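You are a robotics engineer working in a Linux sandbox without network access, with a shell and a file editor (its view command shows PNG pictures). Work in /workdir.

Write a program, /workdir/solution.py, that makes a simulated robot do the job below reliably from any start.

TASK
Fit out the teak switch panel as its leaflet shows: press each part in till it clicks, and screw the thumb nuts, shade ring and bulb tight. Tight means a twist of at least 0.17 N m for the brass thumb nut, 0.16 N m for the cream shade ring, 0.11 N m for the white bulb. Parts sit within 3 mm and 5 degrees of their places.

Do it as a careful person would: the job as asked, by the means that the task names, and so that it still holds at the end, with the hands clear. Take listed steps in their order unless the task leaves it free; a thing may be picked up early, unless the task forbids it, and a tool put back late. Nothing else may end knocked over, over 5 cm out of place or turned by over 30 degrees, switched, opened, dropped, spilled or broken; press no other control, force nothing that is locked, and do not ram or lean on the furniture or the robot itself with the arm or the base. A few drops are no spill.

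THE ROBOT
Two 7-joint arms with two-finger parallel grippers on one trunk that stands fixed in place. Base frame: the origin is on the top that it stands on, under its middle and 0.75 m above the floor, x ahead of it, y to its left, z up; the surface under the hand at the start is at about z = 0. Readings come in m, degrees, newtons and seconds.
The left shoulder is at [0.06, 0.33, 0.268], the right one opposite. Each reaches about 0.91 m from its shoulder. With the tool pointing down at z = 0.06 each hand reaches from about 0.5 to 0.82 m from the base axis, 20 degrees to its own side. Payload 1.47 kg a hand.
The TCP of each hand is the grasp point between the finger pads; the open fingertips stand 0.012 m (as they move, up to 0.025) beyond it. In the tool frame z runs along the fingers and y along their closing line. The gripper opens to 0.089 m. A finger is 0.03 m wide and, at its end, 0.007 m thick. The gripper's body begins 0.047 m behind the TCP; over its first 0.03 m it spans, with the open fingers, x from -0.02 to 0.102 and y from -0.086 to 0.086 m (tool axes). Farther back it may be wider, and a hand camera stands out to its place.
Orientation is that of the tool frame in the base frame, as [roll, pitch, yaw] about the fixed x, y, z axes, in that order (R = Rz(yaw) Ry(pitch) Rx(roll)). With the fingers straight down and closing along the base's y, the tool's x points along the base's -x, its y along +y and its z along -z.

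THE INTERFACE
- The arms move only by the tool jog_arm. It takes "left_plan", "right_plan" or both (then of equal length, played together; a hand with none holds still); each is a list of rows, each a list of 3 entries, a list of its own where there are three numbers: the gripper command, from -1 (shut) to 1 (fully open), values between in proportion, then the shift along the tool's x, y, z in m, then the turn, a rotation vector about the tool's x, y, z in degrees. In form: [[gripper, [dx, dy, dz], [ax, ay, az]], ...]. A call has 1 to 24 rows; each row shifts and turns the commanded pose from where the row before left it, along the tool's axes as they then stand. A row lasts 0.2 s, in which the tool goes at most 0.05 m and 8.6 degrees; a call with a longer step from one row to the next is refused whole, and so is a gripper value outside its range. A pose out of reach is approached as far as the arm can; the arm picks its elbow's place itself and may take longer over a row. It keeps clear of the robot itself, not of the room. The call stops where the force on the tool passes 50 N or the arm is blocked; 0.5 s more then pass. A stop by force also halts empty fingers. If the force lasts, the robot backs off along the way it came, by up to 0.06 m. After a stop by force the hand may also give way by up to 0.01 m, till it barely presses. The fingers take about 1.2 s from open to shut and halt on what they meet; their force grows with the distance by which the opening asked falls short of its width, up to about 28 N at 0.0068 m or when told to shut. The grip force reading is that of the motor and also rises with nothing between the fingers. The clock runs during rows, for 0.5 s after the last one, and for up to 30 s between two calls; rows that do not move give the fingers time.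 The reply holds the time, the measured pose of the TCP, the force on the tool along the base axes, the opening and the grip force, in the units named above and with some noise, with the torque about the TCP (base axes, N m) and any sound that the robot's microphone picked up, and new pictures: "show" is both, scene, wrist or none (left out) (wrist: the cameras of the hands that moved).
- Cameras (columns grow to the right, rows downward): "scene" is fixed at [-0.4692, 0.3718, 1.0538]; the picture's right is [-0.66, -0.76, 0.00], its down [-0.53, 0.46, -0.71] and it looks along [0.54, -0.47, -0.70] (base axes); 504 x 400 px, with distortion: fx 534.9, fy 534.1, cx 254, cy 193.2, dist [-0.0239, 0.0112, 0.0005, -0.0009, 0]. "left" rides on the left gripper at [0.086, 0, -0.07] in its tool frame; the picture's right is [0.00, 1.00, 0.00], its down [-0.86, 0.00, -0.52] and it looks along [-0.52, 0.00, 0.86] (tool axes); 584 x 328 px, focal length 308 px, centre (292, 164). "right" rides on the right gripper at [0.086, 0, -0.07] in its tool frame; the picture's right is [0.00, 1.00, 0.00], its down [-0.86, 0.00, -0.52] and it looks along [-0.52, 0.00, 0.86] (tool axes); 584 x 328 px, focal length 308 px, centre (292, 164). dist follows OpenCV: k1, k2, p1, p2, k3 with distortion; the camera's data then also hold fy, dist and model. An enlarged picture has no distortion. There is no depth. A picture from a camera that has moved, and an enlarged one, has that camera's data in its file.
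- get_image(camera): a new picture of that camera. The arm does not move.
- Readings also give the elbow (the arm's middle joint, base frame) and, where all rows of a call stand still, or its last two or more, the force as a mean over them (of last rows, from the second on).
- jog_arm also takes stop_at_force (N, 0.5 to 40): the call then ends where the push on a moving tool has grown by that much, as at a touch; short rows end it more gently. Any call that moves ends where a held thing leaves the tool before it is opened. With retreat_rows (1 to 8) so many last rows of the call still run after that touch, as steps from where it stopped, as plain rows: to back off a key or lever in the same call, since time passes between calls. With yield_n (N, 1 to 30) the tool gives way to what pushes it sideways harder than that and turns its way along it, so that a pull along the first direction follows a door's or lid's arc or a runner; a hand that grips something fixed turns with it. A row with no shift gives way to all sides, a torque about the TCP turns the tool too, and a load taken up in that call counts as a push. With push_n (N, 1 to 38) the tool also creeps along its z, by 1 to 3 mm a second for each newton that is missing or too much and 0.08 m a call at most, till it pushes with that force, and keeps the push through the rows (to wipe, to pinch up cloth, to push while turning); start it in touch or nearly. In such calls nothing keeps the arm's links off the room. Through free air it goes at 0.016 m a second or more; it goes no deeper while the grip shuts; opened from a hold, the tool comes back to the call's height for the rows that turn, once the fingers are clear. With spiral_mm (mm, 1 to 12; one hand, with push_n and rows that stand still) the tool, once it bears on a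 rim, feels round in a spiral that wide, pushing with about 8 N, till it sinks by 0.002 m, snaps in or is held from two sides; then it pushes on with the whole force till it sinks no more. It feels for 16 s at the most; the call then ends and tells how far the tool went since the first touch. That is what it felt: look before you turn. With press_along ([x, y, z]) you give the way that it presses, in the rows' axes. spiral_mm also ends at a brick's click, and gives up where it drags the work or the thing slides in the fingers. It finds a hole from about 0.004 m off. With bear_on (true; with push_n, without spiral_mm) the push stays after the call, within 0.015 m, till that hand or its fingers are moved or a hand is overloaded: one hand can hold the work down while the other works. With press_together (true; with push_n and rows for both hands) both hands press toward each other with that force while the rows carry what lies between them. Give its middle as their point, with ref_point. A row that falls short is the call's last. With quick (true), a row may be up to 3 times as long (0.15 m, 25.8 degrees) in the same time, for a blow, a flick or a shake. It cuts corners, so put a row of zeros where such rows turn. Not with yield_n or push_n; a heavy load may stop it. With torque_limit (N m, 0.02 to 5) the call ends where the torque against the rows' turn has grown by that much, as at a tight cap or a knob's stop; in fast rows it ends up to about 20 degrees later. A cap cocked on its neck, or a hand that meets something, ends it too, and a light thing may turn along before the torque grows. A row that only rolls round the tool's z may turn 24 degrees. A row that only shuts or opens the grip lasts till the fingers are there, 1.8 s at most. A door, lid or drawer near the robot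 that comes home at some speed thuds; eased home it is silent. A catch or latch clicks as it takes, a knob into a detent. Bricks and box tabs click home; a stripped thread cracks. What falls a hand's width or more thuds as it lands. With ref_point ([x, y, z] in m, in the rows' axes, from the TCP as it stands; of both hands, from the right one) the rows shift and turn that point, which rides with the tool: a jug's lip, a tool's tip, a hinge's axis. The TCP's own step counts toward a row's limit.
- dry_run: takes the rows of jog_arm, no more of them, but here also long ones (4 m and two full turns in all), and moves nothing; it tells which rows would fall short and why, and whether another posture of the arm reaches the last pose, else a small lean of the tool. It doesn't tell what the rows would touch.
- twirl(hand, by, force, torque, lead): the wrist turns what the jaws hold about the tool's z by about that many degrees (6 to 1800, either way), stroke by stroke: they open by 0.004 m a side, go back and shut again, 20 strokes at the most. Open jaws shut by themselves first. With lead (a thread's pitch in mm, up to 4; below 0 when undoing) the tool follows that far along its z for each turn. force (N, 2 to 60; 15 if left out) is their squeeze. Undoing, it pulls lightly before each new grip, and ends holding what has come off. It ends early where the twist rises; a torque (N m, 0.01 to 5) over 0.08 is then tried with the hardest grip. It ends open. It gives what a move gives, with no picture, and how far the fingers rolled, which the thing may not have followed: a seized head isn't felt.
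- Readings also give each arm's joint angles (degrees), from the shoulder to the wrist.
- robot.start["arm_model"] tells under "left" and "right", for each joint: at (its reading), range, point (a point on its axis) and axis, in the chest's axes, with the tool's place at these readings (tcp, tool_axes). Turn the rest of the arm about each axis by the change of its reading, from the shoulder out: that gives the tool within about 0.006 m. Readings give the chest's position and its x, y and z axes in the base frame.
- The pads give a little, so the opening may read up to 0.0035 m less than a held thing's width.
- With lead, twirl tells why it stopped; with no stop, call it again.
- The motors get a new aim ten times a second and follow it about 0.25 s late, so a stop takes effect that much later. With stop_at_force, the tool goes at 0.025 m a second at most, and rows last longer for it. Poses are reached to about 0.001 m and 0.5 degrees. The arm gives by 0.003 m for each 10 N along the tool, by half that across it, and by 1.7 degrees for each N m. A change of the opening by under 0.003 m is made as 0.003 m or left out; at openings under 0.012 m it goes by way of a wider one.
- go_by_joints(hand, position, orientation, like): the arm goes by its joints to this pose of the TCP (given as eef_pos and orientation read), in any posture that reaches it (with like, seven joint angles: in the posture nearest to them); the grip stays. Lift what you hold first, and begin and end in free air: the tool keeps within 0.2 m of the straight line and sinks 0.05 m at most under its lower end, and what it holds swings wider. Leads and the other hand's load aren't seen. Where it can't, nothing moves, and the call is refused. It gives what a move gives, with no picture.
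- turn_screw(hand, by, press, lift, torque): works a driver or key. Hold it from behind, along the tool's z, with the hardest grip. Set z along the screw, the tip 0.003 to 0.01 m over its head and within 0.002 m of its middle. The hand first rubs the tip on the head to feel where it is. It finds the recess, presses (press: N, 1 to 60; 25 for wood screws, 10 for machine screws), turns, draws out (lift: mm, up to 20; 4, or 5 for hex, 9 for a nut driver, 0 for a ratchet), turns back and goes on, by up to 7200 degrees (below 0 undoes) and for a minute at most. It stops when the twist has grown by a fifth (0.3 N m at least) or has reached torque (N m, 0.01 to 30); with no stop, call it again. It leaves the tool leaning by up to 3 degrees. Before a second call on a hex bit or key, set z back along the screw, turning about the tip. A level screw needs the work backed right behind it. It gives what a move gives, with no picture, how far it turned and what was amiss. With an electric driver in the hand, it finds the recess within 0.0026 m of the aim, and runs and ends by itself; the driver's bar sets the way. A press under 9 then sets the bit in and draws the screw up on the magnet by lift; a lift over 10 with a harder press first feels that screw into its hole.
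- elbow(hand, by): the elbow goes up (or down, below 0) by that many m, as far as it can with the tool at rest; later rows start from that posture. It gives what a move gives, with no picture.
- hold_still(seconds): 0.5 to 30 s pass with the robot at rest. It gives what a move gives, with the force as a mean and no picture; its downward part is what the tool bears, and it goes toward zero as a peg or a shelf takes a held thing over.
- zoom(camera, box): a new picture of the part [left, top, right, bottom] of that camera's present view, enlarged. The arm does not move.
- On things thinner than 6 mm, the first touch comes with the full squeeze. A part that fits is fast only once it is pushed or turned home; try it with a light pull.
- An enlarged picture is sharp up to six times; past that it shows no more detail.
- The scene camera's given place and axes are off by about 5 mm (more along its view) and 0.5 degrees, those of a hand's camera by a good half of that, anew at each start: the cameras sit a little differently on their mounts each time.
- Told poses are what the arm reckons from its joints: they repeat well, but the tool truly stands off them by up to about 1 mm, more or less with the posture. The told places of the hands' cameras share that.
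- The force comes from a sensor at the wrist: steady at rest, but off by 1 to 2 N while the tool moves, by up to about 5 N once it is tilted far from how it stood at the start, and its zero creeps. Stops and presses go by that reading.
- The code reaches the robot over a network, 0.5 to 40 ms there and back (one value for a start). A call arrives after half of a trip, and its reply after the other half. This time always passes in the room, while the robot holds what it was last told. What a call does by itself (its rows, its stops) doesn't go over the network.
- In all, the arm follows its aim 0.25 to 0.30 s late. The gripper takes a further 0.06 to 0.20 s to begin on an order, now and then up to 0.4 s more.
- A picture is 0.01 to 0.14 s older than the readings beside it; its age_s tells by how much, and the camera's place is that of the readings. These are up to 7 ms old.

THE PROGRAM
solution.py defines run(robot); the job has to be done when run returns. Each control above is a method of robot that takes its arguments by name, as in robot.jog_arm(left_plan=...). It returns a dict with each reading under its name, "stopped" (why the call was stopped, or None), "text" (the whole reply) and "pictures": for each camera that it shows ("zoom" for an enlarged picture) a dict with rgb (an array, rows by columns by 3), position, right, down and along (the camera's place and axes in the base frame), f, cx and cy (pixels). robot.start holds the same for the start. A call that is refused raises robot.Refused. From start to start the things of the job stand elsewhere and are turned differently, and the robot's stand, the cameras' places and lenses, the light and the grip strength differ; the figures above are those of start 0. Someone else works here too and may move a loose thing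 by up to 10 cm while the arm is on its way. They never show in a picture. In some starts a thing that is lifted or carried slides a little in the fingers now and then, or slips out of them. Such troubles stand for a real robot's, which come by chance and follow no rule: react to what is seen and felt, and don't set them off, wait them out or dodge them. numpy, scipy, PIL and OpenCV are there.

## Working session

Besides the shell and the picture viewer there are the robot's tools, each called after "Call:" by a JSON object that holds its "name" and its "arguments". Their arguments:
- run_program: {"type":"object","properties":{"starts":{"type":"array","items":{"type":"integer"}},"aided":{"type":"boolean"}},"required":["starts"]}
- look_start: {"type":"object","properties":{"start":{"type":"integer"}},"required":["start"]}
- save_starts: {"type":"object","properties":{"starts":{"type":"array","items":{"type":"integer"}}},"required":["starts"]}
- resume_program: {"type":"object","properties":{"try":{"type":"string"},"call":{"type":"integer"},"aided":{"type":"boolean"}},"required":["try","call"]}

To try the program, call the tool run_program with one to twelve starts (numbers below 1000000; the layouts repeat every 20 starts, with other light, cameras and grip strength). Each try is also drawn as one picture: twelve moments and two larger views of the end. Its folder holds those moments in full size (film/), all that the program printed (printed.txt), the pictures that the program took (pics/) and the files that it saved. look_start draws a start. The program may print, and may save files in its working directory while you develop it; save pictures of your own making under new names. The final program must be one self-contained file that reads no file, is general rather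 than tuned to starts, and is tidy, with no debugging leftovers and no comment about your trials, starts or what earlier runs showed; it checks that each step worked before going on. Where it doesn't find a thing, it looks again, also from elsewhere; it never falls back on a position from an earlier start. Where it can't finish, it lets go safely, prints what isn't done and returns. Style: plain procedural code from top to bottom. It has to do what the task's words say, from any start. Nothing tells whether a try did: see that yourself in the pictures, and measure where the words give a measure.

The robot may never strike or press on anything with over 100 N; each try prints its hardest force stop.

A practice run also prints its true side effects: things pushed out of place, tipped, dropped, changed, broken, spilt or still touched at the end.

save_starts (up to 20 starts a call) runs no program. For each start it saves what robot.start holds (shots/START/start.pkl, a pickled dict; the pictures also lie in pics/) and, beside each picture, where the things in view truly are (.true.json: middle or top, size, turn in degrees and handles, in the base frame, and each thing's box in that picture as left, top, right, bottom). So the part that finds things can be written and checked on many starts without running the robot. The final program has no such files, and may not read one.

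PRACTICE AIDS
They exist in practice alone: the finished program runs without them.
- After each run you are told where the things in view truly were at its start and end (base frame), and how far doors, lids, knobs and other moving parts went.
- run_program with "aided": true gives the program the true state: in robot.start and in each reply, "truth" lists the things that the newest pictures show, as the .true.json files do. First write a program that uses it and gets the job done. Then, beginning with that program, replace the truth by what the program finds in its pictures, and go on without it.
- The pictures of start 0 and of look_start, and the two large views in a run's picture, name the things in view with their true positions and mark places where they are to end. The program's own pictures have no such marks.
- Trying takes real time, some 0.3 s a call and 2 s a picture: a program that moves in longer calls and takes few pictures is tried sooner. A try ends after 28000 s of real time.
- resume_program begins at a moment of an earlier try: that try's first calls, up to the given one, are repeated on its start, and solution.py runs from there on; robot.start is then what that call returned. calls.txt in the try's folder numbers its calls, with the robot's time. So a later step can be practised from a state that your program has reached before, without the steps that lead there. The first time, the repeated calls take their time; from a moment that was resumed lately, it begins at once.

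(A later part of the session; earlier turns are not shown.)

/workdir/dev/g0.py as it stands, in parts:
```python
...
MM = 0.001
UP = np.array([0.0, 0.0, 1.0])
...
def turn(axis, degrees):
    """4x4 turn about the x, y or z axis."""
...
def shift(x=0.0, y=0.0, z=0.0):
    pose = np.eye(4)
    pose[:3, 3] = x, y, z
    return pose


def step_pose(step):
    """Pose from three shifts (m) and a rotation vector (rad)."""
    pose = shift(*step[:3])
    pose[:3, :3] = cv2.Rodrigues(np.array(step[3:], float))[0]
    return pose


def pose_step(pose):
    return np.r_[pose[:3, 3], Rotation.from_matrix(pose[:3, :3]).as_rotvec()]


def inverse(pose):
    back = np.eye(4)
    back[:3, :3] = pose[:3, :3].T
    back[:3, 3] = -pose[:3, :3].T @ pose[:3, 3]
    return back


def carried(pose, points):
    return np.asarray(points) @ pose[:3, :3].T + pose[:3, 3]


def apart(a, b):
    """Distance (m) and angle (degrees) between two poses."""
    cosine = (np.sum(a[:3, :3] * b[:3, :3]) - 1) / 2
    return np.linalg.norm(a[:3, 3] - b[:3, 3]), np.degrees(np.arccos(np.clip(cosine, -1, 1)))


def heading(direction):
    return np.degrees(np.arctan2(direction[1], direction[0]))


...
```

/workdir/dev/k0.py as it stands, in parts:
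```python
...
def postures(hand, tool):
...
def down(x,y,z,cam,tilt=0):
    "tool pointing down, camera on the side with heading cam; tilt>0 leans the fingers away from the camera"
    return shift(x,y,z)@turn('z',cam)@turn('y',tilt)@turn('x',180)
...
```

```bash
cd /workdir && head -62 runs/009_start0/printed.txt | cut -c1-330
```

```text
joints like [  7 -49   0 152   0  77  97] t5 l 299.8 300.4 250.4 | 179.9 0.0 90.1 F 0.0 -0.2 -0.1 T 0.02 0.00 0.00 g 0.0887 0.1 q 5 -49 2 152 1 77 96  
========= 0
open t6 r 186.7 -710.2 356.5 | -179.9 0.0 -179.9 F -0.1 0.0 0.0 T 0.00 -0.01 0.00 g 0.058 0.1 q -70 -15 -2 111 -0 83 109  
joints like [   9   39   74  106  139  -68 -109] t12 r 264.1 19.2 163.6 | 179.9 -0.2 26.1 F 0.1 -0.3 -0.1 T 0.03 0.02 0.00 g 0.058 0.0 q 9 40 75 106 138 -68 -108  
move t14 r 262.9 18.7 78.9 | -179.8 0.2 26.0 F 0.0 -0.2 -0.3 T 0.02 0.00 0.00 g 0.058 0.1 q 13 45 67 112 131 -59 -102  
move t16 r 264.0 19.5 43.2 | 179.7 0.0 25.9 F 0.1 0.1 -0.2 T -0.01 0.01 0.00 g 0.058 0.0 q 16 48 63 113 127 -55 -99  
close t18 r 263.9 19.5 43.3 | 179.7 0.0 26.0 F 0.2 0.0 0.0 T -0.01 0.02 0.00 g 0.0461 27.7 q 16 48 63 113 127 -55 -99  
move t19 r 264.7 18.4 164.4 | -179.6 -0.1 26.0 F -0.1 0.0 -0.5 T -0.01 -0.01 0.00 g 0.0461 27.4 q 8 40 75 106 138 -68 -108  
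refused [ 0.23   -0.233   0.1686] [ -54.7012  -49.8414   52.9664  151.8781 -139.3253  -69.402    59.    ] it found no way there; nothing moved
refused [ 0.23   -0.233   0.1686] [ 28.8477 -60.4025   0.8368 170.1364   0.773   70.2651 -61.    ] it found no way there; nothing moved
move t23 r 230.1 -230.4 93.7 | 179.8 -0.3 89.9 F -0.7 5.7 7.1 T 0.08 0.05 -0.06 g 0.0461 27.4 q -55 56 112 161 122 -65 -164  
move t24 r 229.7 -234.6 82.3 | -179.7 0.2 90.0 F -1.1 3.7 11.1 T 0.06 0.13 -0.03 g 0.0461 27.2 q -55 55 110 161 121 -63 -165  
seat z 0.05864863591852569
down t25 r 229.2 -235.1 82.1 | -179.7 0.4 89.9 F -0.5 1.7 -0.2 T 0.06 -0.02 -0.01 g 0.0461 26.4 q -57 49 111 161 124 -58 -168 STOP 
spiral t31 r 227.6 -231.4 69.1 | 179.7 0.4 89.7 F -0.4 -0.1 1.4 T -0.02 -0.02 0.00 g 0.0455 26.3 q -54 48 108 162 121 -56 -165 STOP ['the right tool went since the first touch: [-0.0024, 0.0035, -0.0125]', 'stopped in row 10 (right hand): it sank and bears again, or is held from two sides; the commanded pose is now the measured 
open t32 r 227.6 -231.4 69.1 | 179.7 0.4 89.7 F 0.0 0.0 -0.4 T 0.00 0.00 0.01 g 0.0563 0.0 q -54 47 108 162 121 -56 -165  
move t33 r 227.3 -231.9 149.0 | 179.7 0.4 89.8 F -0.1 -0.1 -0.4 T 0.01 -0.01 0.00 g 0.0563 0.0 q -58 58 123 156 132 -73 -168  
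========= 1
open t34 r 227.3 -232.0 149.0 | 179.7 0.4 89.7 F -0.1 -0.1 -0.4 T 0.01 -0.02 0.00 g 0.0563 0.1 q -58 58 123 156 132 -73 -168  
joints like [  87   39  -73  105 -139  -68  107] t40 r 381.7 -79.8 164.0 | 179.9 -0.1 74.0 F 0.0 0.1 -0.1 T -0.02 -0.01 0.00 g 0.0563 0.0 q 88 40 -74 105 -139 -68 106  
move t42 r 382.4 -80.8 77.5 | 180.0 0.0 74.0 F -0.1 -0.2 -0.2 T 0.03 -0.01 0.00 g 0.0563 0.0 q 83 45 -65 111 -131 -58 101  
move t44 r 381.5 -79.4 44.1 | 180.0 0.0 74.0 F 0.1 -0.3 -0.3 T 0.03 0.02 0.00 g 0.0563 0.0 q 80 47 -62 112 -128 -55 98  
close t45 r 381.5 -79.4 44.2 | 180.0 0.0 74.0 F 0.0 -0.2 0.1 T 0.03 0.01 0.00 g 0.0461 27.7 q 80 47 -62 112 -128 -55 98  
move t47 r 382.3 -79.7 164.2 | 180.0 0.0 74.0 F 0.0 0.1 -0.4 T -0.02 0.00 0.00 g 0.0461 27.5 q 88 40 -74 105 -138 -68 106  
refused [ 0.23   -0.262   0.1686] [ -60.9339  -51.3256   50.1762  154.0953 -140.3208  -69.8992   50.    ] it found no way there; nothing moved
refused [ 0.23   -0.262   0.1686] [ 23.2051 -64.9757  -1.3478 171.6149  -1.2747  73.3586 -67.    ] it found no way there; nothing moved
move t50 r 236.3 -259.0 100.8 | 179.9 -1.1 89.7 F 6.4 7.5 28.5 T 0.56 0.28 -0.16 g 0.0461 27.9 q 139 22 -132 156 -154 -43 76  
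move t51 r 235.9 -259.6 99.8 | -179.9 -1.2 89.7 F -0.1 -0.1 -0.4 T 0.01 -0.02 0.00 g 0.0461 27.3 q 137 22 -130 156 -153 -43 74 STOP ['stopped in row 3 (right hand): the force on the tool passed its limit at 69 N (the readings are from after the stop); the commanded pose is now the me']
seat z 0.05864863591852569
down t52 r 235.1 -260.4 91.8 | -179.7 -1.3 89.6 F 0.0 -0.6 0.7 T 0.03 0.06 0.01 g 0.0461 27.1 q 137 20 -130 156 -154 -41 75 STOP 
spiral t65 r 245.0 -259.6 78.3 | -170.9 -0.9 90.0 F 0.8 -0.4 1.0 T 0.03 -0.02 0.00 g 0.0461 27.4 q 95 10 -85 147 -162 -42 84 STOP ['the right tool went since the first touch: [0.0099, 0.0006, -0.0133]', 'stopped in row 10 (right hand): it sank and bears again, or is held from two sides; the commanded pose is now the measured one
open t66 r 245.3 -259.7 78.1 | -171.0 -0.9 90.0 F 1.8 -0.3 -1.1 T 0.02 -0.04 0.00 g 0.0556 0.0 q 95 10 -85 147 -162 -42 84  
move t67 r 244.5 -259.5 158.4 | -171.0 -0.9 90.0 F -0.1 -0.4 -0.5 T 0.06 0.00 -0.01 g 0.056 0.1 q 126 22 -122 144 -158 -60 77  
========= 2
open t68 r 244.5 -259.6 158.4 | -171.0 -0.9 90.0 F 0.0 -0.3 -0.5 T 0.04 0.02 -0.01 g 0.0589 0.1 q 126 22 -122 144 -158 -60 77  
refused [ 0.119  -0.204   0.1636] [ -23.4928  -65.9922   43.5569  163.5522 -139.9978  -78.3008   71.    ] it found no way there; nothing moved
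joints like [ 66 -83  -1 177  -1  86 -31] t72 r 119.4 -203.7 163.8 | 179.8 0.1 97.1 F 0.2 0.3 -0.4 T -0.05 0.03 0.00 g 0.0589 0.1 q 67 -83 -2 177 -2 86 -30  
move t74 r 119.1 -202.1 98.8 | -179.5 0.1 96.9 F 0.1 -0.2 -0.2 T 0.01 0.02 0.01 g 0.0589 0.1 q 113 -116 -60 181 -59 115 17  ['right hand out of reach, approached as far as the arm can: row 3 (row 3: joint 2, 4 at its end (1 is at the shoulder); short by 0.02 m and 0.0 degrees']
move t75 r 120.0 -201.5 95.2 | -179.6 0.4 96.9 F 0.0 -0.4 -0.4 T 0.05 0.00 0.01 g 0.0589 0.1 q 113 -116 -62 181 -61 115 17  ['right hand out of reach, approached as far as the arm can: row 2 (row 2: joint 2, 4 at its end (1 is at the shoulder); short by 0.006 m and 0.0 degree']
close t76 r 119.9 -201.6 95.1 | -179.7 0.4 96.9 F 0.1 -0.3 -0.4 T 0.04 0.02 0.00 g 0.0 22.9 q 113 -116 -62 181 -61 115 17  
move t77 r 119.2 -203.5 164.6 | 180.0 0.2 96.8 F 0.0 -0.1 -0.2 T 0.01 0.00 0.00 g 0.0 22.4 q 122 -104 -39 172 -40 110 20  
refused [ 0.23   -0.291   0.1686] [ -70.8471  -54.4832   48.8523  155.9487 -139.8218  -71.8064   38.    ] it found no way there; nothing moved
joints like [ 14 -68  -1 173  -1  76 -76] t80 r 229.7 -291.2 168.8 | -179.9 0.1 90.3 F 0.1 -0.3 -0.5 T 0.03 0.02 0.00 g 0.0 22.3 q 15 -68 -2 173 -2 76 -76  
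move t82 r 229.9 -290.7 90.8 | -180.0 0.0 89.8 F 0.0 -0.1 -0.3 T 0.01 0.00 0.00 g 0.0 22.3 q 42 -72 -43 181 -44 71 -47  
move t83 r 230.6 -290.3 81.0 | 179.9 -0.1 89.7 F -0.2 -0.1 -0.4 T 0.01 -0.03 0.00 g 0.0 21.9 q 47 -74 -52 181 -52 74 -42  
seat z 0.05864863591852569
down t85 r 230.2 -291.5 57.6 | -180.0 -0.1 90.1 F 0.5 -0.3 0.1 T 0.05 0.03 0.00 g 0.0 23.0 q 54 -84 -70 181 -71 84 -35 STOP 
push t86 r 230.3 -291.5 57.5 | -180.0 0.0 90.0 F -3.7 -2.2 20.5 T -0.06 0.14 -0.01 g 0.0 22.1 q 56 -90 -74 180 -73 90 -33  
open t89 r 230.3 -291.5 57.3 | -180.0 0.0 90.0 F 0.4 -0.2 -0.3 T 0.02 0.06 0.00 g 0.056 0.2 q 56 -90 -73 180 -73 90 -33  
move t90 r 230.1 -291.4 131.4 | 179.9 -0.1 90.1 F -0.1 0.0 -0.1 T 0.00 -0.02 -0.01 g 0.056 0.0 q 65 -94 -51 173 -51 98 -30  
========= 3
open t91 r 230.1 -291.4 131.3 | -180.0 -0.1 90.1 F -0.1 0.1 -0.1 T -0.01 0.00 0.00 g 0.0592 0.0 q 65 -94 -51 173 -51 98 -30  
joints like [ -84  -71   74  129 -115  -90   56] t96 r 340.4 -153.9 163.2 | -179.9 0.1 88.2 F 0.0 0.0 -0.1 T 0.00 0.00 -0.01 g 0.0592 0.1 q -82 -63 76 128 -119 -84 60  
move t97 r 339.7 -154.2 79.0 | -179.9 0.1 87.7 F -0.2 -0.2 -0.1 T 0.02 -0.03 0.01 g 0.0592 0.0 q -84 -62 89 133 -112 -72 58  
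move t99 r 339.7 -153.7 43.8 | 179.8 -0.4 88.2 F -0.1 -0.5 -0.4 T 0.07 -0.02 0.00 g 0.0592 0.1 q -86 -62 95 135 -107 -67 55  
close t101 r 339.6 -153.7 44.0 | 179.8 -0.4 88.2 F -0.3 -0.4 -0.2 T 0.05 -0.04 0.00 g 0.0461 27.4 q -86 -62 95 135 -107 -67 55  
move t103 r 340.2 -154.0 163.6 | -179.9 0.2 88.1 F 0.0 -0.1 -0.4 T 0.01 0.01 0.00 g 0.0461 27.1 q -81 -56 79 127 -124 -78 64  
refused [ 0.23   -0.32    0.1686] [ -81.7873  -56.8446   48.4348  156.9686 -139.1794  -73.3811   26.    ] it found no way there; nothing moved
refused [ 0.23   -0.32    0.1686] [  1.8173 -69.818    1.4603 173.0023   1.4077  76.8135 -88.    ] it found no way there; nothing moved
move t106 r 229.7 -319.0 90.6 | -180.0 0.1 89.7 F -0.3 -0.2 -0.6 T 0.03 -0.03 0.00 g 0.0461 27.6 q -58 -25 48 160 -152 -42 55  
move t107 r 230.1 -319.7 80.6 | -180.0 0.1 90.2 F 0.0 -0.2 -0.7 T 0.03 0.01 0.00 g 0.0461 27.6 q -59 -23 49 160 -152 -39 55  
seat z 0.05864863591852569
```

View /workdir/runs/009_start0/film.png

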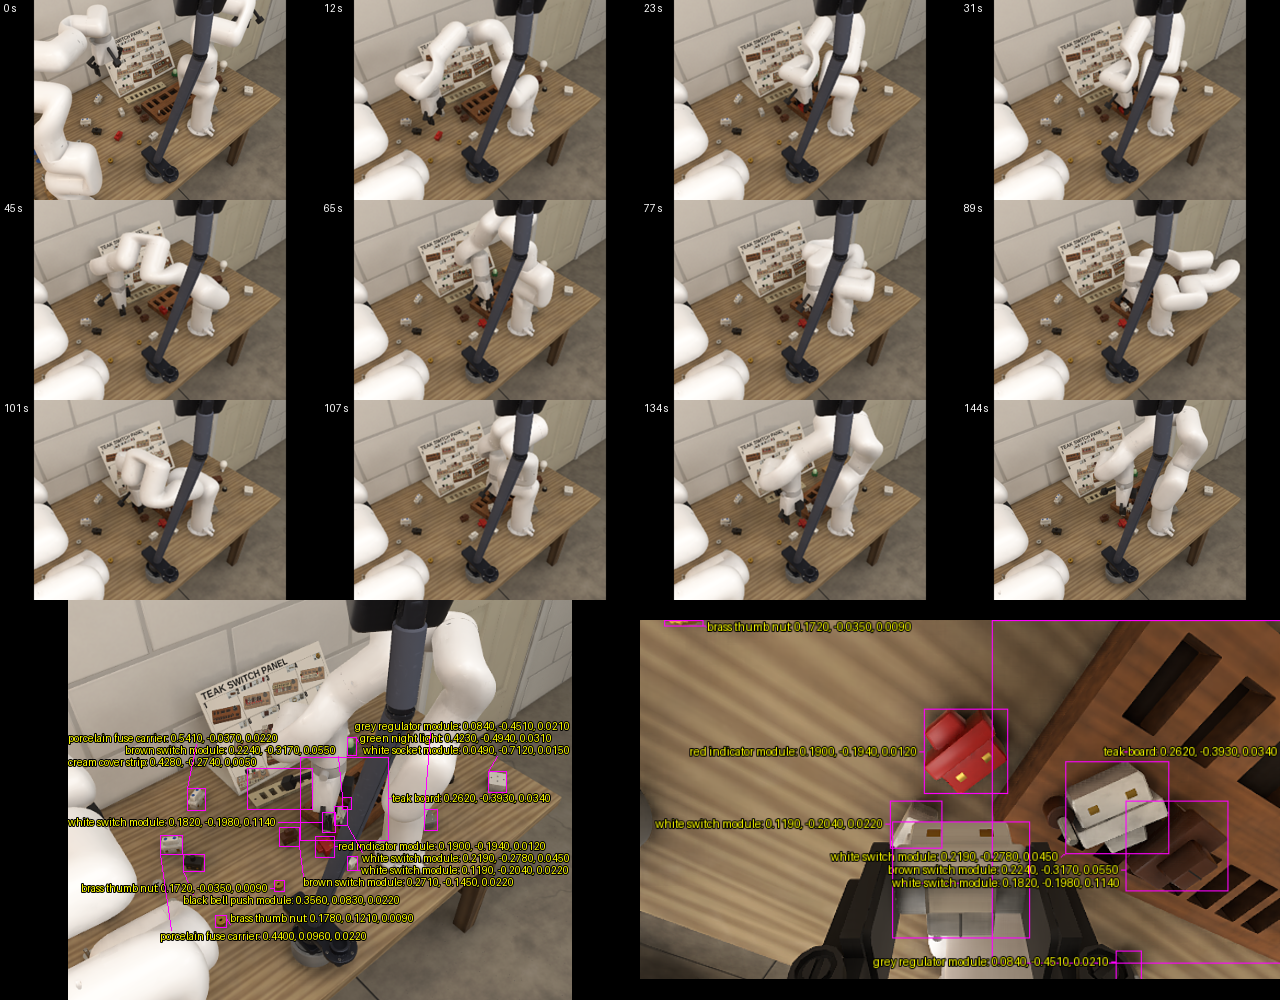

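```bash
cd /workdir && ls -l --time-style=full-iso runs/009_start0 solution.py | cut -c30- ; cd dev && OMP_NUM_THREADS=1 python3 - <<'E'
from k0 import *
np.set_printoptions(precision=0,suppress=True,linewidth=160)
for z in (0.035,0.045,0.06,0.085,0.12,0.16,0.2):
    out=[]
    for r in (0.12,0.13,0.14,0.15,0.16,0.17,0.18,0.19,0.2,0.21):
        Q=postures('right',down(0.06+r,-0.33,z,90))
        Q=Q[(np.abs(Q[:,4])<95)&(Q[:,5]>0)&(Q[:,1]<0)&(np.abs(Q[:,2])<110)]
        if len(Q):
            q=Q[np.abs(Q[:,2]).argmin()]; out.append(f"{r:.2f}:{q[1]:.0f}/{q[2]:.0f}")
        else: out.append(f"{r:.2f}:--")
    print(z,' '.join(out))
E
grep -n "dry\|fall short" -r /workdir/runs/00[5-8]*/printed.txt | cut -c1-420 | head
```

```text
9 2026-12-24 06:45:28.767512770 +0000 solution.py



084 1970-01-01 00:00:00.000000000 +0000 calls.txt
096 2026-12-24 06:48:21.643505007 +0000 film
297 1970-01-01 00:00:00.000000000 +0000 film.png
096 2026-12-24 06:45:47.677898603 +0000 pics
529 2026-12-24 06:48:01.447505914 +0000 printed.txt
829 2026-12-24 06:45:47.344427730 +0000 solution.py
0.035 0.12:-- 0.13:-- 0.14:-- 0.15:-- 0.16:-- 0.17:-- 0.18:-- 0.19:-64/73 0.20:-43/-59 0.21:-32/42
0.045 0.12:-- 0.13:-- 0.14:-- 0.15:-- 0.16:-- 0.17:-- 0.18:-- 0.19:-69/72 0.20:-47/56 0.21:-35/36
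0.06 0.12:-- 0.13:-- 0.14:-- 0.15:-- 0.16:-- 0.17:-- 0.18:-96/-75 0.19:-68/64 0.20:-51/50 0.21:-39/-28
0.085 0.12:-- 0.13:-- 0.14:-- 0.15:-- 0.16:-- 0.17:-97/65 0.18:-80/58 0.19:-64/46 0.20:-51/-26 0.21:-44/2
0.12 0.12:-- 0.13:-- 0.14:-110/50 0.15:-97/-47 0.16:-86/41 0.17:-74/32 0.18:-64/9 0.19:-59/1 0.20:-55/1 0.21:-51/1
0.16 0.12:-92/1 0.13:-87/1 0.14:-83/1 0.15:-78/1 0.16:-74/1 0.17:-70/1 0.18:-66/1 0.19:-62/1 0.20:-58/1 0.21:-55/1
0.2 0.12:-87/1 0.13:-83/1 0.14:-80/1 0.15:-76/1 0.16:-73/1 0.17:-70/1 0.18:-66/1 0.19:-63/1 0.20:-60/1 0.21:-57/1
/workdir/runs/007_start0/printed.txt:17:DRY near base r=0.16 cam out {'stopped': None, 'text': 'right hand would fall short: row 1 (row 1: joint 4 at its end (1 is at the shoulder); short by 0.023 m and 4.0 degrees; another posture of the arm reaches the last pose)', 'right hand would fall short': 'row 1 (row 1: joint 4 at its end (1 is at the shoulder); short by 0.023 m and 4.0 degrees; another posture of the arm re
/workdir/runs/007_start0/printed.txt:18:DRY near base r=0.16 cam side {'stopped': None, 'text': 'right hand would fall short: row 1 (row 1: joint 4 at its end (1 is at the shoulder); short by 0.023 m and 11.0 degrees; no clear posture reaches the last pose from here; it does with the tool turned by [0.0, 15.0, 0.0] degrees about the base axes)', 'right hand would fall short': 'row 1 (row 1: joint 4 at its end (1 is a
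/workdir/runs/007_start0/printed.txt:19:DRY near base r=0.14 cam out {'stopped': None, 'text': 'right hand would fall short: row 1 (row 1: joint 2, 4 at its end (1 is at the shoulder); short by 0.038 m and 6.0 degrees; another posture of the arm reaches the last pose)', 'right hand would fall short': 'row 1 (row 1: joint 2, 4 at its end (1 is at the shoulder); short by 0.038 m and 6.0 degrees; another posture of the 
/workdir/runs/007_start0/printed.txt:20:DRY near base r=0.14 cam side {'stopped': None, 'text': 'right hand would fall short: row 1 (row 1: joint 2, 4 at its end (1 is at the shoulder); short by 0.038 m and 16.0 degrees; no clear posture reaches the last pose from here; it does with the tool turned by [0.0, 30.0, 0.0] degrees about the base axes)', 'right hand would fall short': 'row 1 (row 1: joint 2, 4 at its end (
/workdir/runs/007_start0/printed.txt:21:DRY near base r=0.12 cam out {'stopped': None, 'text': 'right hand would fall short: row 1 (row 1: joint 2, 4 at its end (1 is at the shoulder); short by 0.057 m and 9.0 degrees; no clear posture reaches the last pose from here; it does with the tool turned by [0.0, 15.0, 0.0] degrees about the base axes)', 'right hand would fall short': 'row 1 (row 1: joint 2, 4 at its end (1 
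/workdir/runs/007_start0/printed.txt:22:DRY near base r=0.12 cam side {'stopped': None, 'text': 'right hand would fall short: row 1 (row 1: joint 2, 4 at its end (1 is at the shoulder); short by 0.057 m and 25.0 degrees; no clear posture reaches the last pose from here)', 'right hand would fall short': 'row 1 (row 1: joint 2, 4 at its end (1 is at the shoulder); short by 0.057 m and 25.0 degrees; no clear posture rea
/workdir/runs/007_start0/printed.txt:23:DRY near base r=0.1 cam out {'stopped': None, 'text': 'right hand would fall short: row 1 (row 1: joint 2, 4 at its end (1 is at the shoulder); short by 0.074 m and 10.0 degrees; no clear posture reaches the last pose from here; it does with the tool turned by [0.0, 30.0, 0.0] degrees about the base axes)', 'right hand would fall short': 'row 1 (row 1: joint 2, 4 at its end (1 
/workdir/runs/007_start0/printed.txt:24:DRY near base r=0.1 cam side {'stopped': None, 'text': "right hand would fall short: row 1 (row 1: the arm would meet the robot's body; short by 0.076 m and 33.0 degrees; no clear posture reaches the last pose from here)", 'right hand would fall short': "row 1 (row 1: the arm would meet the robot's body; short by 0.076 m and 33.0 degrees; no clear posture reaches the last pose 
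/workdir/runs/007_start0/printed.txt:27:DRY near pole {'stopped': None, 'text': "right hand would fall short: row 1 (row 1: the arm would meet the robot's body; short by 0.033 m and 5.0 degrees; no clear posture reaches the last pose from here; it does with the tool turned by [5.0, 30.0, 0.0] degrees about the base axes)", 'right hand would fall short': "row 1 (row 1: the arm would meet the robot's body; short by 0.0
/workdir/runs/007_start0/printed.txt:28:DRY other hand {'stopped': None, 'text': 'right hand would fall short: row 1 (row 1: the arm would meet the other arm; short by 0.093 m and 0.0 degrees; no clear posture reaches the last pose from here; it does with the tool turned by [30.0, 0.0, 0.0] degrees about the base axes)', 'right hand would fall short': 'row 1 (row 1: the arm would meet the other arm; short by 0.093 m 
```

```bash
cd /workdir && cat > dev/r0.py <<'E'
from g0 import *

# ---------------------------------------------------------------- moving the arms

HANDS = ("left", "right")
WIDEST = 0.0887
TRAVEL_HEIGHT = 0.19
state = {"robot": None, "reading": None, "aim": {}, "grip": {}, "shoulder": {}, "mount": {}, "things": []}


def tool_pose(hand):
    reading = state["reading"]
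    pose = shift(*reading[hand + "_eef_pos"])
    pose[:3, :3] = Rotation.from_euler("xyz", reading[hand + "_orientation"], degrees=True).as_matrix()
    return pose


def finger_gap(hand):
    return state["reading"][hand + "_finger_gap"]


def tip_reach(gap):
    """How far the fingertips stand beyond the TCP at this opening."""
    return np.sqrt(0.055 ** 2 - (0.0355 - (WIDEST - gap) / 2) ** 2) - 0.030


def raised(pose, height):
    return shift(z=height) @ pose


def call(control, **arguments):
    """Runs a control that gives readings, and keeps them."""
    state["reading"] = getattr(state["robot"], control)(**arguments)
    for hand in HANDS:
        distance, angle = apart(state["aim"][hand], tool_pose(hand))
        if distance > 0.002 or angle > 1.2:
            state["aim"][hand] = tool_pose(hand)
    trace(control, arguments)  # DEV
    return state["reading"]


def rows_through(start, poses, grip, pace, swing):
    """Rows that take the tool straight from pose to pose, each at most pace (m) and swing (degrees) long."""
    rows = []
    for goal in poses:
        step = pose_step(inverse(start) @ goal)
        count = int(max(1, np.ceil(np.linalg.norm(step[:3]) / pace), np.ceil(np.degrees(np.linalg.norm(step[3:])) / swing)))
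        for done in range(count):
            along = Rotation.from_rotvec(-step[3:] * done / count).apply(step[:3]) / count
            rows.append([grip, along.tolist(), (np.degrees(step[3:]) / count).tolist()])
        start = goal
    return rows


def still_rows(hand, count):
    return [[state["grip"][hand], [0.0, 0.0, 0.0], [0.0, 0.0, 0.0]]] * count


def jog(hand, poses, pace=0.045, rest=1, **options):
    """Moves the tool through the poses; tells whether it got to the last one unhindered."""
    rows = rows_through(state["aim"][hand], poses, state["grip"][hand], pace, 8.4) + still_rows(hand, rest)
    state["aim"][hand] = poses[-1]
    for first in range(0, len(rows), 24):
        reply = call("jog_arm", **{hand + "_plan": rows[first:first + 24]}, **options)
        if reply["stopped"]:
            state["aim"][hand] = tool_pose(hand)
            return False
        state["aim"][hand] = poses[-1]
    distance, angle = apart(poses[-1], tool_pose(hand))
    if distance > 0.003 or angle > 2:
        state["aim"][hand] = tool_pose(hand)
        return False
    return True


def hold(hand, count=2, **options):
    reply = call("jog_arm", **{hand + "_plan": still_rows(hand, count)}, **options)
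    if options:
        state["aim"][hand] = tool_pose(hand)
    return reply


def set_fingers(hand, opening):
    state["grip"][hand] = float(np.clip(2 * opening / WIDEST - 1, -1, 1))
    return hold(hand, 1)


def in_reach(hand, poses):
    """Asks the robot whether the tool can go straight through these poses."""
    rows = rows_through(state["aim"][hand], poses, state["grip"][hand], 1.0, 170)
    try:
        answer = state["robot"].dry_run(**{hand + "_plan": rows})["text"]
    except state["robot"].Refused:
        return False
    if "fall short" in answer: print("   dry", answer[:200])  # DEV
    return "fall short" not in answer


def polar(hand, pose):
    """A tool pose as bearing, radius and height from the shoulder's column, roll, and lean."""
    out = pose[:2, 3] - state["shoulder"][hand][:2]
    bearing = heading(out)
    axes = (turn("z", -bearing) @ pose @ turn("x", 180))[:3, :3]
    lean = np.cross(UP, axes[:, 2])
    lean *= np.arccos(np.clip(axes[2, 2], -1, 1)) / (np.linalg.norm(lean) + 1e-12)
    roll = heading(Rotation.from_rotvec(-lean).apply(axes[:, 0]))
    return np.array([bearing, np.linalg.norm(out), pose[2, 3], roll, lean[0], lean[1]])


def from_polar(hand, values):
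    bearing, radius, height, roll, lean_x, lean_y = values
    column = shift(*state["shoulder"][hand][:2], height) @ turn("z", bearing)
    return column @ step_pose([radius, 0, 0, lean_x, lean_y, 0]) @ turn("z", roll) @ turn("x", 180)


def route(hand, start, goal, height=TRAVEL_HEIGHT, radii=(0.24, 0.42)):
    """Poses from start to goal: straight up, round the shoulder's column, and straight down."""
    first, last = polar(hand, start), polar(hand, goal)
    first[2], last[2] = max(first[2], height), max(last[2], height)
    stops = [first]
    steps = int(max(abs(last[0] - first[0]) / 30, abs(last[3] - first[3]) / 100))
    for share in np.arange(1, steps + 1) / (steps + 1):
        stops.append(first + share * (last - first))
        stops[-1][1] = np.clip(stops[-1][1], *radii)
    poses = [from_polar(hand, values) for values in stops + [last]]
    return poses[int(start[2, 3] >= height):len(poses) - int(goal[2, 3] >= height)] + [goal]
E
cat > dev/x3.py <<'E'
from r0 import *
np.set_printoptions(precision=4,suppress=True,linewidth=160)
import pickle
def trace(control,a):
    r=state['reading']
    h=a.get('hand') or ('left' if 'left_plan' in a else 'right')
    extra=[l[:230] for l in r['text'].split('\n') if not l.startswith(('left_','right_','chest','clock','stops so')) and 'joints allow' not in l and 'force on the tool changed' not in l]
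    f=lambda v,n=1:' '.join(f'{x:.{n}f}' for x in v)
    opt={k:(v if not isinstance(v,list) else np.round(v,2).tolist()) for k,v in a.items() if k not in('hand','left_plan','right_plan','position','orientation','like')}
    print(f"  t{r['clock']:.0f}",control[:3],h[0],f(np.array(r[h+'_eef_pos'])*1000),'|',f(r[h+'_orientation']),'F',f(r[h+'_wrist_force']),'T',f(r[h+'_wrist_torque'],2),'g',r[h+'_finger_gap'],r[h+'_grasp_force'],'q',f(r[h+'_joint angles'],0),opt or '','STOP' if r['stopped'] else '',extra or '')
def down(x,y,z,cam,tilt=0): return shift(x,y,z)@turn('z',cam)@turn('y',tilt)@turn('x',180)
SHOTS=[]
def shot(h,tag,box=None):
    robot=state['robot']
    a=robot.get_image(camera=h) if box is None else robot.zoom(camera=h,box=[float(v) for v in box])
    p=dict(a['pictures'][h if box is None else 'zoom'])
    p.update(tag=tag,hand=h,truth=a.get('truth'),reading={k:v for k,v in state['reading'].items() if k not in('pictures','text','truth','arm_model')})
    SHOTS.append(p); return p
def dump(): pickle.dump(SHOTS,open('shots.pkl','wb'))
def begin(robot):
    state.update(robot=robot,reading=robot.start)
    for h in HANDS:
        state['aim'][h]=tool_pose(h);state['grip'][h]=float(np.clip(finger_gap(h)/WIDEST*2-1,-1,1)) if robot.start[h+'_grasp_force']<10 else -1.0
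        state['shoulder'][h]=np.array([0.06,0.33 if h=='left' else -0.33,0.268])
def truth(name,r=None):
    return [(t['name'][:9],t['centre'],t['yaw'],t['tilt']) for t in (r or state['reading'])['truth'] if name in t['name']]
def travel(h,goal):
    p=route(h,state['aim'][h],goal)
    assert in_reach(h,p),'no route'
    assert jog(h,p),'stopped'
def park(h):
    g=down(0.16,0.68,0.28,90) if h=='left' else down(0.16,-0.68,0.28,-90)
    if apart(g,tool_pose(h))[0]>0.01: travel(h,g)
def use(h): park('left' if h=='right' else 'right')
def grasp(az,ztip,w,tilt=0):
    "tool in the part frame; lowest finger corner at ztip"
    a=np.radians(tilt); s=np.sign(tilt)
    return turn('z',az)@shift(s*0.016*np.cos(a)*min(abs(tilt)/45,1),0,ztip+0.016*abs(np.sin(a)))@turn('y',tilt)@turn('x',180)@shift(z=-tip_reach(w))
def pick(h,P,G,w,spare=0.012,look=None):
    use(h); T=P@G
    state['grip'][h]=float(2*(w+spare)/WIDEST-1)
    travel(h,T@shift(z=-0.06))
    if look: shot(h,look)
    assert jog(h,[T@shift(z=-0.03)],rest=0)
    assert jog(h,[T],stop_at_force=5),'touched'
    set_fingers(h,0)
    assert abs(finger_gap(h)-w)<0.005,'empty'
def hover(h,Q,G,above,look=None):
    travel(h,raised(Q@G,above+0.03)); assert jog(h,[raised(Q@G,above)],pace=0.015)
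    print('seat z',(Q@G)[2,3])
    if look: shot(h,look)
def along(h): return (-tool_pose(h)[2,:3]).tolist()
def press(h,Q,G,rim=0.012,f=20):
    jog(h,[raised(Q@G,-0.002)],pace=0.004,rest=0,stop_at_force=6)
    if tool_pose(h)[2,3]>(Q@G)[2,3]+rim: hold(h,10,push_n=f,spiral_mm=5,press_along=along(h))
    else: hold(h,6,push_n=f,press_along=along(h))
def release(h,w,look=None,up=0.07):
    set_fingers(h,w+0.01); jog(h,[raised(tool_pose(h),up)])
    if look: return shot(h,look)
def at(x,y,yaw): return shift(x,y,0)@turn('z',yaw)
B=at(0.275,-0.35,-90)
def seat(x,y,z,yaw=0): return B@shift(x*MM,y*MM,z*MM)@turn('z',yaw)
E
cat > dev/mk.sh <<'E'
#!/bin/bash
cd /workdir/dev
cat g0.py r0.py x3.py $@ | grep -v '^from [a-z][0-9] import' > ../solution.py
E
cat > dev/e6.py <<'E'
def run(robot):
    begin(robot)
    try:
      jobs=[('left',at(0.264,0.019,26),0,0.046,0,0),('left',at(0.382,-0.08,-106),0,0.046,0,0),('left',at(0.119,-0.204,-83),0,0.046,0,0),('left',at(0.34,-0.154,-92),0,0.046,0,0),
       ('left',at(0.153,-0.106,3),0,0.046,0,0),('right',at(0.356,0.083,132),0,0.046,20,180)]
      jobs.insert(5,('left',at(0.271,-0.145,-11),0,0.046,-20,0))
      for slot,(h,P,az,w,tilt,yaw) in enumerate(jobs):
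        print('=========',slot)
        G=grasp(az,0.0205,w,tilt); Q=seat(-117+29*slot,-45,15,yaw)
        if slot==5: P=at(0.271,-0.145,-11); G=grasp(0,0.034,0.0225,-20); w=0.0225
        if slot==6: G=grasp(180,0.0205,w,20); Q=seat(-117+29*slot,-45,15,180);P=at(0.356,0.083,-48)
        pick(h,P,G,w)
        hover(h,Q,G,0.022,'over')
        press(h,Q,G); release(h,w,'after')
      print(truth('module',SHOTS[-1]))
    finally: dump()
E
dev/mk.sh e6.py; cd dev; python3 - <<'E'
from x3 import *
state['shoulder']={'left':np.array([.06,.33,.268]),'right':np.array([.06,-.33,.268])}
for t in (20,-20):
  G=grasp(0,0.0205,0.046,t); print(t,G[:3,3],G[:3,2],carried(G,[[.016,0,tip_reach(.046)],[-.016,0,tip_reach(.046)]]))
T=down(.3,.1,.1,40,30);print(polar('left',T),apart(from_polar('left',polar('left',T)),T))
for p in route('left',T,down(.1,.7,.05,170)): print(polar('left',p))
E
```

```text
20 [0.0146 0.     0.0477] [-0.342  -0.     -0.9397] [[ 0.0217  0.      0.0205]
 [-0.0084  0.      0.0314]]
-20 [-0.0146  0.      0.0477] [ 0.342  -0.     -0.9397] [[ 0.0084  0.      0.0314]
 [-0.0217  0.      0.0205]]
[-43.7811   0.3324   0.1     83.7811  -0.5205   0.0567] (np.float64(2.7755575615628914e-17), np.float64(0.0))
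[-43.7811   0.3324   0.19    83.7811  -0.5205   0.0567]
[-18.2589   0.3404   0.19    84.2589  -0.4164   0.0454]
[ 7.2633  0.3483  0.19   84.7367 -0.3123  0.034 ]
[32.7854  0.3563  0.19   85.2146 -0.2082  0.0227]
[58.3076  0.3642  0.19   85.6924 -0.1041  0.0113]
[83.8298  0.3722  0.19   86.1702 -0.     -0.    ]
[83.8298  0.3722  0.05   86.1702 -0.     -0.    ]
```

```bash
cd /workdir && sed -i 's/shift(s\*0.016\*np.cos(a)/shift(-s*0.016*np.cos(a)/' dev/x3.py && dev/mk.sh e6.py
```

```text
(no output)
```

Call:
{"name": "run_program", "arguments": {"starts": [0], "aided": true}}

```text
start 0: the program crashed; ended at 14 s after 8 calls; force stops 0; side effects: none; picture: runs/010_start0/film.png
truly, at the start (base frame, m): teak board middle [0.275, -0.35, 0.034], turned -90.0 degrees; cream cover strip middle [0.428, -0.274, 0.005], turned -98.0 degrees; red indicator module middle [0.264, 0.019, 0.022], turned 26.0 degrees; white switch module middle [0.382, -0.08, 0.022], turned 74.0 degrees; white switch module middle [0.119, -0.204, 0.022], turned 97.0 degrees; brown switch module middle [0.34, -0.154, 0.022], turned -92.0 degrees; white switch module middle [0.153, -0.106, 0.022], turned 3.0 degrees; brown switch module middle [0.271, -0.145, 0.022], turned -11.0 degrees; black bell push module middle [0.356, 0.083, 0.022], turned 132.0 degrees; brass thumb nut middle [0.178, 0.121, 0.009], turned -68.0 degrees; brass thumb nut middle [0.172, -0.035, 0.009], turned 59.0 degrees; porcelain fuse carrier middle [0.541, -0.037, 0.022], turned -150.0 degrees; porcelain fuse carrier middle [0.44, 0.096, 0.022], turned -32.0 degrees; white socket module middle [0.049, -0.712, 0.015], turned 125.0 degrees; brown socket module middle [0.227, -0.652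, 0.015], turned 60.0 degrees; black charger middle [0.316, -0.573, 0.011], turned 119.0 degrees
truly, at the end (base frame, m): teak board middle [0.275, -0.35, 0.034], turned -90.0 degrees; cream cover strip middle [0.428, -0.274, 0.005], turned -98.0 degrees; red indicator module middle [0.224, -0.04, 0.022], turned 26.0 degrees; white switch module middle [0.382, -0.08, 0.022], turned 74.0 degrees; white switch module middle [0.119, -0.204, 0.022], turned 97.0 degrees; brown switch module middle [0.34, -0.154, 0.022], turned -92.0 degrees; white switch module middle [0.153, -0.106, 0.022], turned 3.0 degrees; brown switch module middle [0.271, -0.145, 0.022], turned -11.0 degrees; black bell push module middle [0.356, 0.083, 0.022], turned 132.0 degrees; brass thumb nut middle [0.178, 0.121, 0.009], turned -68.0 degrees; brass thumb nut middle [0.172, -0.035, 0.009], turned 59.0 degrees; porcelain fuse carrier middle [0.541, -0.037, 0.022], turned -150.0 degrees; porcelain fuse carrier middle [0.44, 0.096, 0.022], turned -32.0 degrees; white socket module middle [0.049, -0.712, 0.015], turned 125.0 degrees; brown socket module middle [0.227, -0.652, 0.015], turned 60.0 degrees; black charger middle [0.316, -0.573, 0.011], turned 119.0 degrees
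========= 0
  t3 jog r 159.9 -679.9 278.9 | 179.9 0.1 -90.0 F -0.4 0.0 -0.1 T -0.01 -0.06 0.01 g 0.0887 0.1 q -57 -23 -14 130 -6 72 21   
  t8 jog l 277.3 10.3 204.7 | 180.0 -0.1 3.2 F 0.2 -0.2 0.3 T 0.03 0.04 0.01 g 0.058 0.1 q 34 -15 21 136 6 59 54   
  t10 jog l 263.8 19.0 103.7 | -179.9 -0.1 25.7 F 0.1 0.0 -0.3 T 0.01 0.01 0.00 g 0.058 0.1 q 30 -8 27 147 5 40 79   
  t11 jog l 263.5 19.1 74.0 | -179.9 -0.1 25.7 F 0.3 -0.1 -0.1 T 0.02 0.05 0.01 g 0.058 0.1 q 29 -2 28 148 2 34 81   
  t13 jog l 263.3 18.8 44.4 | 180.0 -0.1 25.7 F 0.1 -0.1 -0.2 T 0.02 0.02 0.00 g 0.058 0.0 q 29 3 27 149 -3 28 85 {'stop_at_force': 5}  
  t14 jog l 263.2 18.8 44.4 | -180.0 -0.1 26.1 F 0.3 -0.3 -0.3 T 0.04 0.05 0.00 g 0.0 20.8 q 29 3 27 149 -3 28 86   
Traceback (most recent call last):
  File "solution.py", line 440, in run
    pick(h,P,G,w)
    ~~~~^^^^^^^^^
  File "solution.py", line 413, in pick
    assert abs(finger_gap(h)-w)<0.005,'empty'
           ^^^^^^^^^^^^^^^^^^^^^^^^^^
AssertionError: empty
```

```bash
cd /workdir && python3 - <<'E'
s=open('dev/x3.py').read()
old=s[s.index('def pick('):s.index('def hover(')]
new='''def pick(h,P,G,w,spare=0.012,name=None,mid=(0,0,0)):
    use(h)
    state['grip'][h]=float(2*(w+spare)/WIDEST-1)
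    for k in range(3):
        T=P@G
        travel(h,T@shift(z=-0.11))
        c=carried(P,mid)
        L=[np.array(t['centre'])-c for t in shot(h,'look')['truth'] if name in t['name']]
        d=min(L,key=lambda d:np.hypot(*d[:2])) if L else np.zeros(3)
        if np.hypot(*d[:2])<0.002: break
        print('MOVED',d); P=shift(d[0],d[1],0)@P
    assert jog(h,[T@shift(z=-0.03)],rest=0)
    assert jog(h,[T],stop_at_force=5),'touched'
    set_fingers(h,0)
    assert abs(finger_gap(h)-w)<0.005,'empty'
'''
open('dev/x3.py','w').write(s.replace(old,new))
s=open('dev/e6.py').read()
open('dev/e6.py','w').write(s.replace("pick(h,P,G,w)","pick(h,P,G,w,name=['red','white sw','white sw','brown sw','white sw','brown sw','bell'][slot])"))
E
dev/mk.sh e6.py
```

```text
(no output)
```

Call:
{"name": "run_program", "arguments": {"starts": [0], "aided": true}}

```text
start 0: the program crashed; ended at 33 s after 25 calls; force stops 0; side effects: sb gang2 is still touched; picture: runs/011_start0/film.png
truly, at the start (base frame, m): teak board middle [0.275, -0.35, 0.034], turned -90.0 degrees; cream cover strip middle [0.428, -0.274, 0.005], turned -98.0 degrees; red indicator module middle [0.264, 0.019, 0.022], turned 26.0 degrees; white switch module middle [0.382, -0.08, 0.022], turned 74.0 degrees; white switch module middle [0.119, -0.204, 0.022], turned 97.0 degrees; brown switch module middle [0.34, -0.154, 0.022], turned -92.0 degrees; white switch module middle [0.153, -0.106, 0.022], turned 3.0 degrees; brown switch module middle [0.271, -0.145, 0.022], turned -11.0 degrees; black bell push module middle [0.356, 0.083, 0.022], turned 132.0 degrees; brass thumb nut middle [0.178, 0.121, 0.009], turned -68.0 degrees; brass thumb nut middle [0.172, -0.035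, 0.009], turned 59.0 degrees; porcelain fuse carrier middle [0.541, -0.037, 0.022], turned -150.0 degrees; porcelain fuse carrier middle [0.44, 0.096, 0.022], turned -32.0 degrees; white socket module middle [0.049, -0.712, 0.015], turned 125.0 degrees; brown socket module middle [0.227, -0.652, 0.015], turned 60.0 degrees; black charger middle [0.316, -0.573, 0.011], turned 119.0 degrees
truly, at the end (base frame, m): teak board middle [0.275, -0.35, 0.034], turned -90.0 degrees; cream cover strip middle [0.428, -0.274, 0.005], turned -98.0 degrees; red indicator module middle [0.231, -0.234, 0.037], turned -90.0 degrees; white switch module middle [0.383, -0.08, 0.022], turned 74.0 degrees; white switch module middle [0.119, -0.204, 0.022], turned 97.0 degrees; brown switch module middle [0.34, -0.154, 0.022], turned -92.0 degrees; white switch module middle [0.153, -0.106, 0.022], turned 3.0 degrees; brown switch module middle [0.271, -0.145, 0.022], turned -11.0 degrees; black bell push module middle [0.356, 0.083, 0.022], turned 132.0 degrees; brass thumb nut middle [0.178, 0.121, 0.009], turned -68.0 degrees; brass thumb nut middle [0.172, -0.035, 0.009], turned 59.0 degrees; porcelain fuse carrier middle [0.541, -0.037, 0.022], turned -150.0 degrees; porcelain fuse carrier middle [0.44, 0.096, 0.022], turned -32.0 degrees; white socket module middle [0.049, -0.712, 0.015], turned 125.0 degrees; brown socket module middle [0.227, -0.652, 0.015], turned 60.0 degrees; black charger middle [0.316, -0.573, 0.011], turned 119.0 degrees
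 2 34 82   
  t13 jog l 263.6 18.6 44.4 | -179.8 0.0 26.1 F 0.2 -0.3 0.1 T 0.03 0.03 0.00 g 0.058 0.1 q 29 4 27 149 -3 28 85 {'stop_at_force': 5}  
  t14 jog l 263.5 18.6 44.6 | -179.8 0.0 26.1 F 0.3 -0.1 0.4 T 0.01 0.04 0.00 g 0.0461 27.0 q 29 3 27 149 -3 28 85   
  t19 jog l 229.1 -233.4 111.1 | -179.8 -0.2 -90.0 F 0.2 -0.2 -0.2 T 0.03 0.03 0.00 g 0.0461 26.8 q 47 33 32 96 -21 56 -4   
  t20 jog l 229.5 -233.5 80.9 | -180.0 0.0 -89.9 F -0.1 0.5 -0.2 T -0.08 -0.01 0.01 g 0.0461 27.6 q 48 36 31 97 -22 53 -3   
seat z 0.058648635918525704
  t22 jog l 230.4 -232.7 69.9 | -179.9 0.0 -90.0 F 0.5 -0.6 -2.2 T 0.00 0.05 -0.01 g 0.0461 27.5 q 48 37 30 98 -23 51 -2 {'stop_at_force': 6} STOP 
  t24 jog l 230.4 -233.3 59.6 | -179.9 0.2 -89.9 F -2.1 10.7 16.3 T 0.32 0.12 0.02 g 0.0461 26.9 q 49 38 30 97 -23 51 -2 {'push_n': 20, 'press_along': [0.0, 0.0, 1.0]}  ['heard: snap']
  t25 jog l 230.4 -233.3 59.7 | -179.9 0.2 -90.0 F 0.4 -0.1 -0.1 T 0.02 0.07 0.00 g 0.056 0.1 q 49 38 30 97 -23 51 -2   
  t26 jog l 229.3 -233.5 121.1 | -179.9 0.1 -90.0 F 0.0 0.0 -0.1 T 0.01 0.01 0.01 g 0.056 0.1 q 47 33 32 95 -20 58 -4   
========= 1
  t28 jog l 383.2 -79.8 152.0 | 179.9 -0.1 -106.2 F 0.3 -0.1 -0.2 T 0.02 0.05 0.00 g 0.0589 0.1 q 22 17 32 112 -11 54 -47   
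  t29 jog l 382.9 -80.0 72.3 | 179.8 -0.1 -106.1 F -0.4 -0.6 -0.1 T 0.08 -0.06 0.00 g 0.0589 0.1 q 24 25 29 115 -17 44 -43   
  t31 jog l 382.3 -79.7 42.4 | 179.9 -0.1 -106.1 F 0.1 0.0 -0.1 T 0.01 0.01 0.00 g 0.0589 0.1 q 26 28 27 116 -20 40 -41 {'stop_at_force': 5}  
  t33 jog l 382.6 -79.4 42.5 | -180.0 -0.1 -106.1 F -0.1 -0.2 0.1 T 0.04 -0.02 0.00 g 0.0461 27.0 q 26 28 27 116 -20 40 -41   
   dry left hand would fall short: row 2, 3 (row 2: the arm would meet the other arm; short by 0.016 m and 1.0 degrees; no clear posture reaches the last pose from here; it does with the tool turned by [-15.
Traceback (most recent call last):
  File "solution.py", line 447, in run
    hover(h,Q,G,0.022,'over')
    ~~~~~^^^^^^^^^^^^^^^^^^^^
  File "solution.py", line 421, in hover
    travel(h,raised(Q@G,above+0.03)); assert jog(h,[raised(Q@G,above)],pace=0.015)
    ~~~~~~^^^^^^^^^^^^^^^^^^^^^^^^^^
  File "solution.py", line 395, in travel
    assert in_reach(h,p),'no route'
           ~~~~~~~~^^^^^
AssertionError: no route
```

```bash
cd /workdir && cat > dev/e7.py <<'E'
import re
def short(h,poses):
    rows=rows_through(state['aim'][h],poses,state['grip'][h],1.0,170)
    a=state['robot'].dry_run(**{h+'_plan':rows})['text']
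    if 'fall short' not in a: return 0,'',0
    m=re.search(r'row (\d+): (.*?); short by ([\d.]+) m',a)
    return float(m[3]),('O' if 'other arm' in m[2] else 'B' if 'body' in m[2] else 'J'),len(rows)-int(m[1])
def run(robot):
    begin(robot)
    set_fingers('left',0.056)
    travel('left',down(0.33,-0.1,0.2,-90))
    for th,z,r in ((-60,0.3,0.4),(-90,0.3,0.4),(-125,0.3,0.4),(-160,0.3,0.4),(-90,0.3,0.6),(-45,0.45,0.55)):
        p=route('right',state['aim']['right'],from_polar('right',[th,r,z,0,0,0]))
        if not in_reach('right',p): print('no park',th); continue
        jog('right',p); call('elbow',hand='right',by=0.3)
        for cam in (-90,90):
          for zz in (0.06,0.13,0.19):
            out=[]
            for y in (-0.2,-0.26,-0.30,-0.34):
                s,w,k=short('left',[down(0.29,y,zz,cam if cam<0 else 0),down(0.29,y,zz,cam),down(0.12,y,zz,cam)])
                out.append(f'{y}:{0.12+s:.3f}{w}{k or ""}')
            print(th,cam,zz,' '.join(out))
E
dev/mk.sh e7.py
```

```text
(no output)
```

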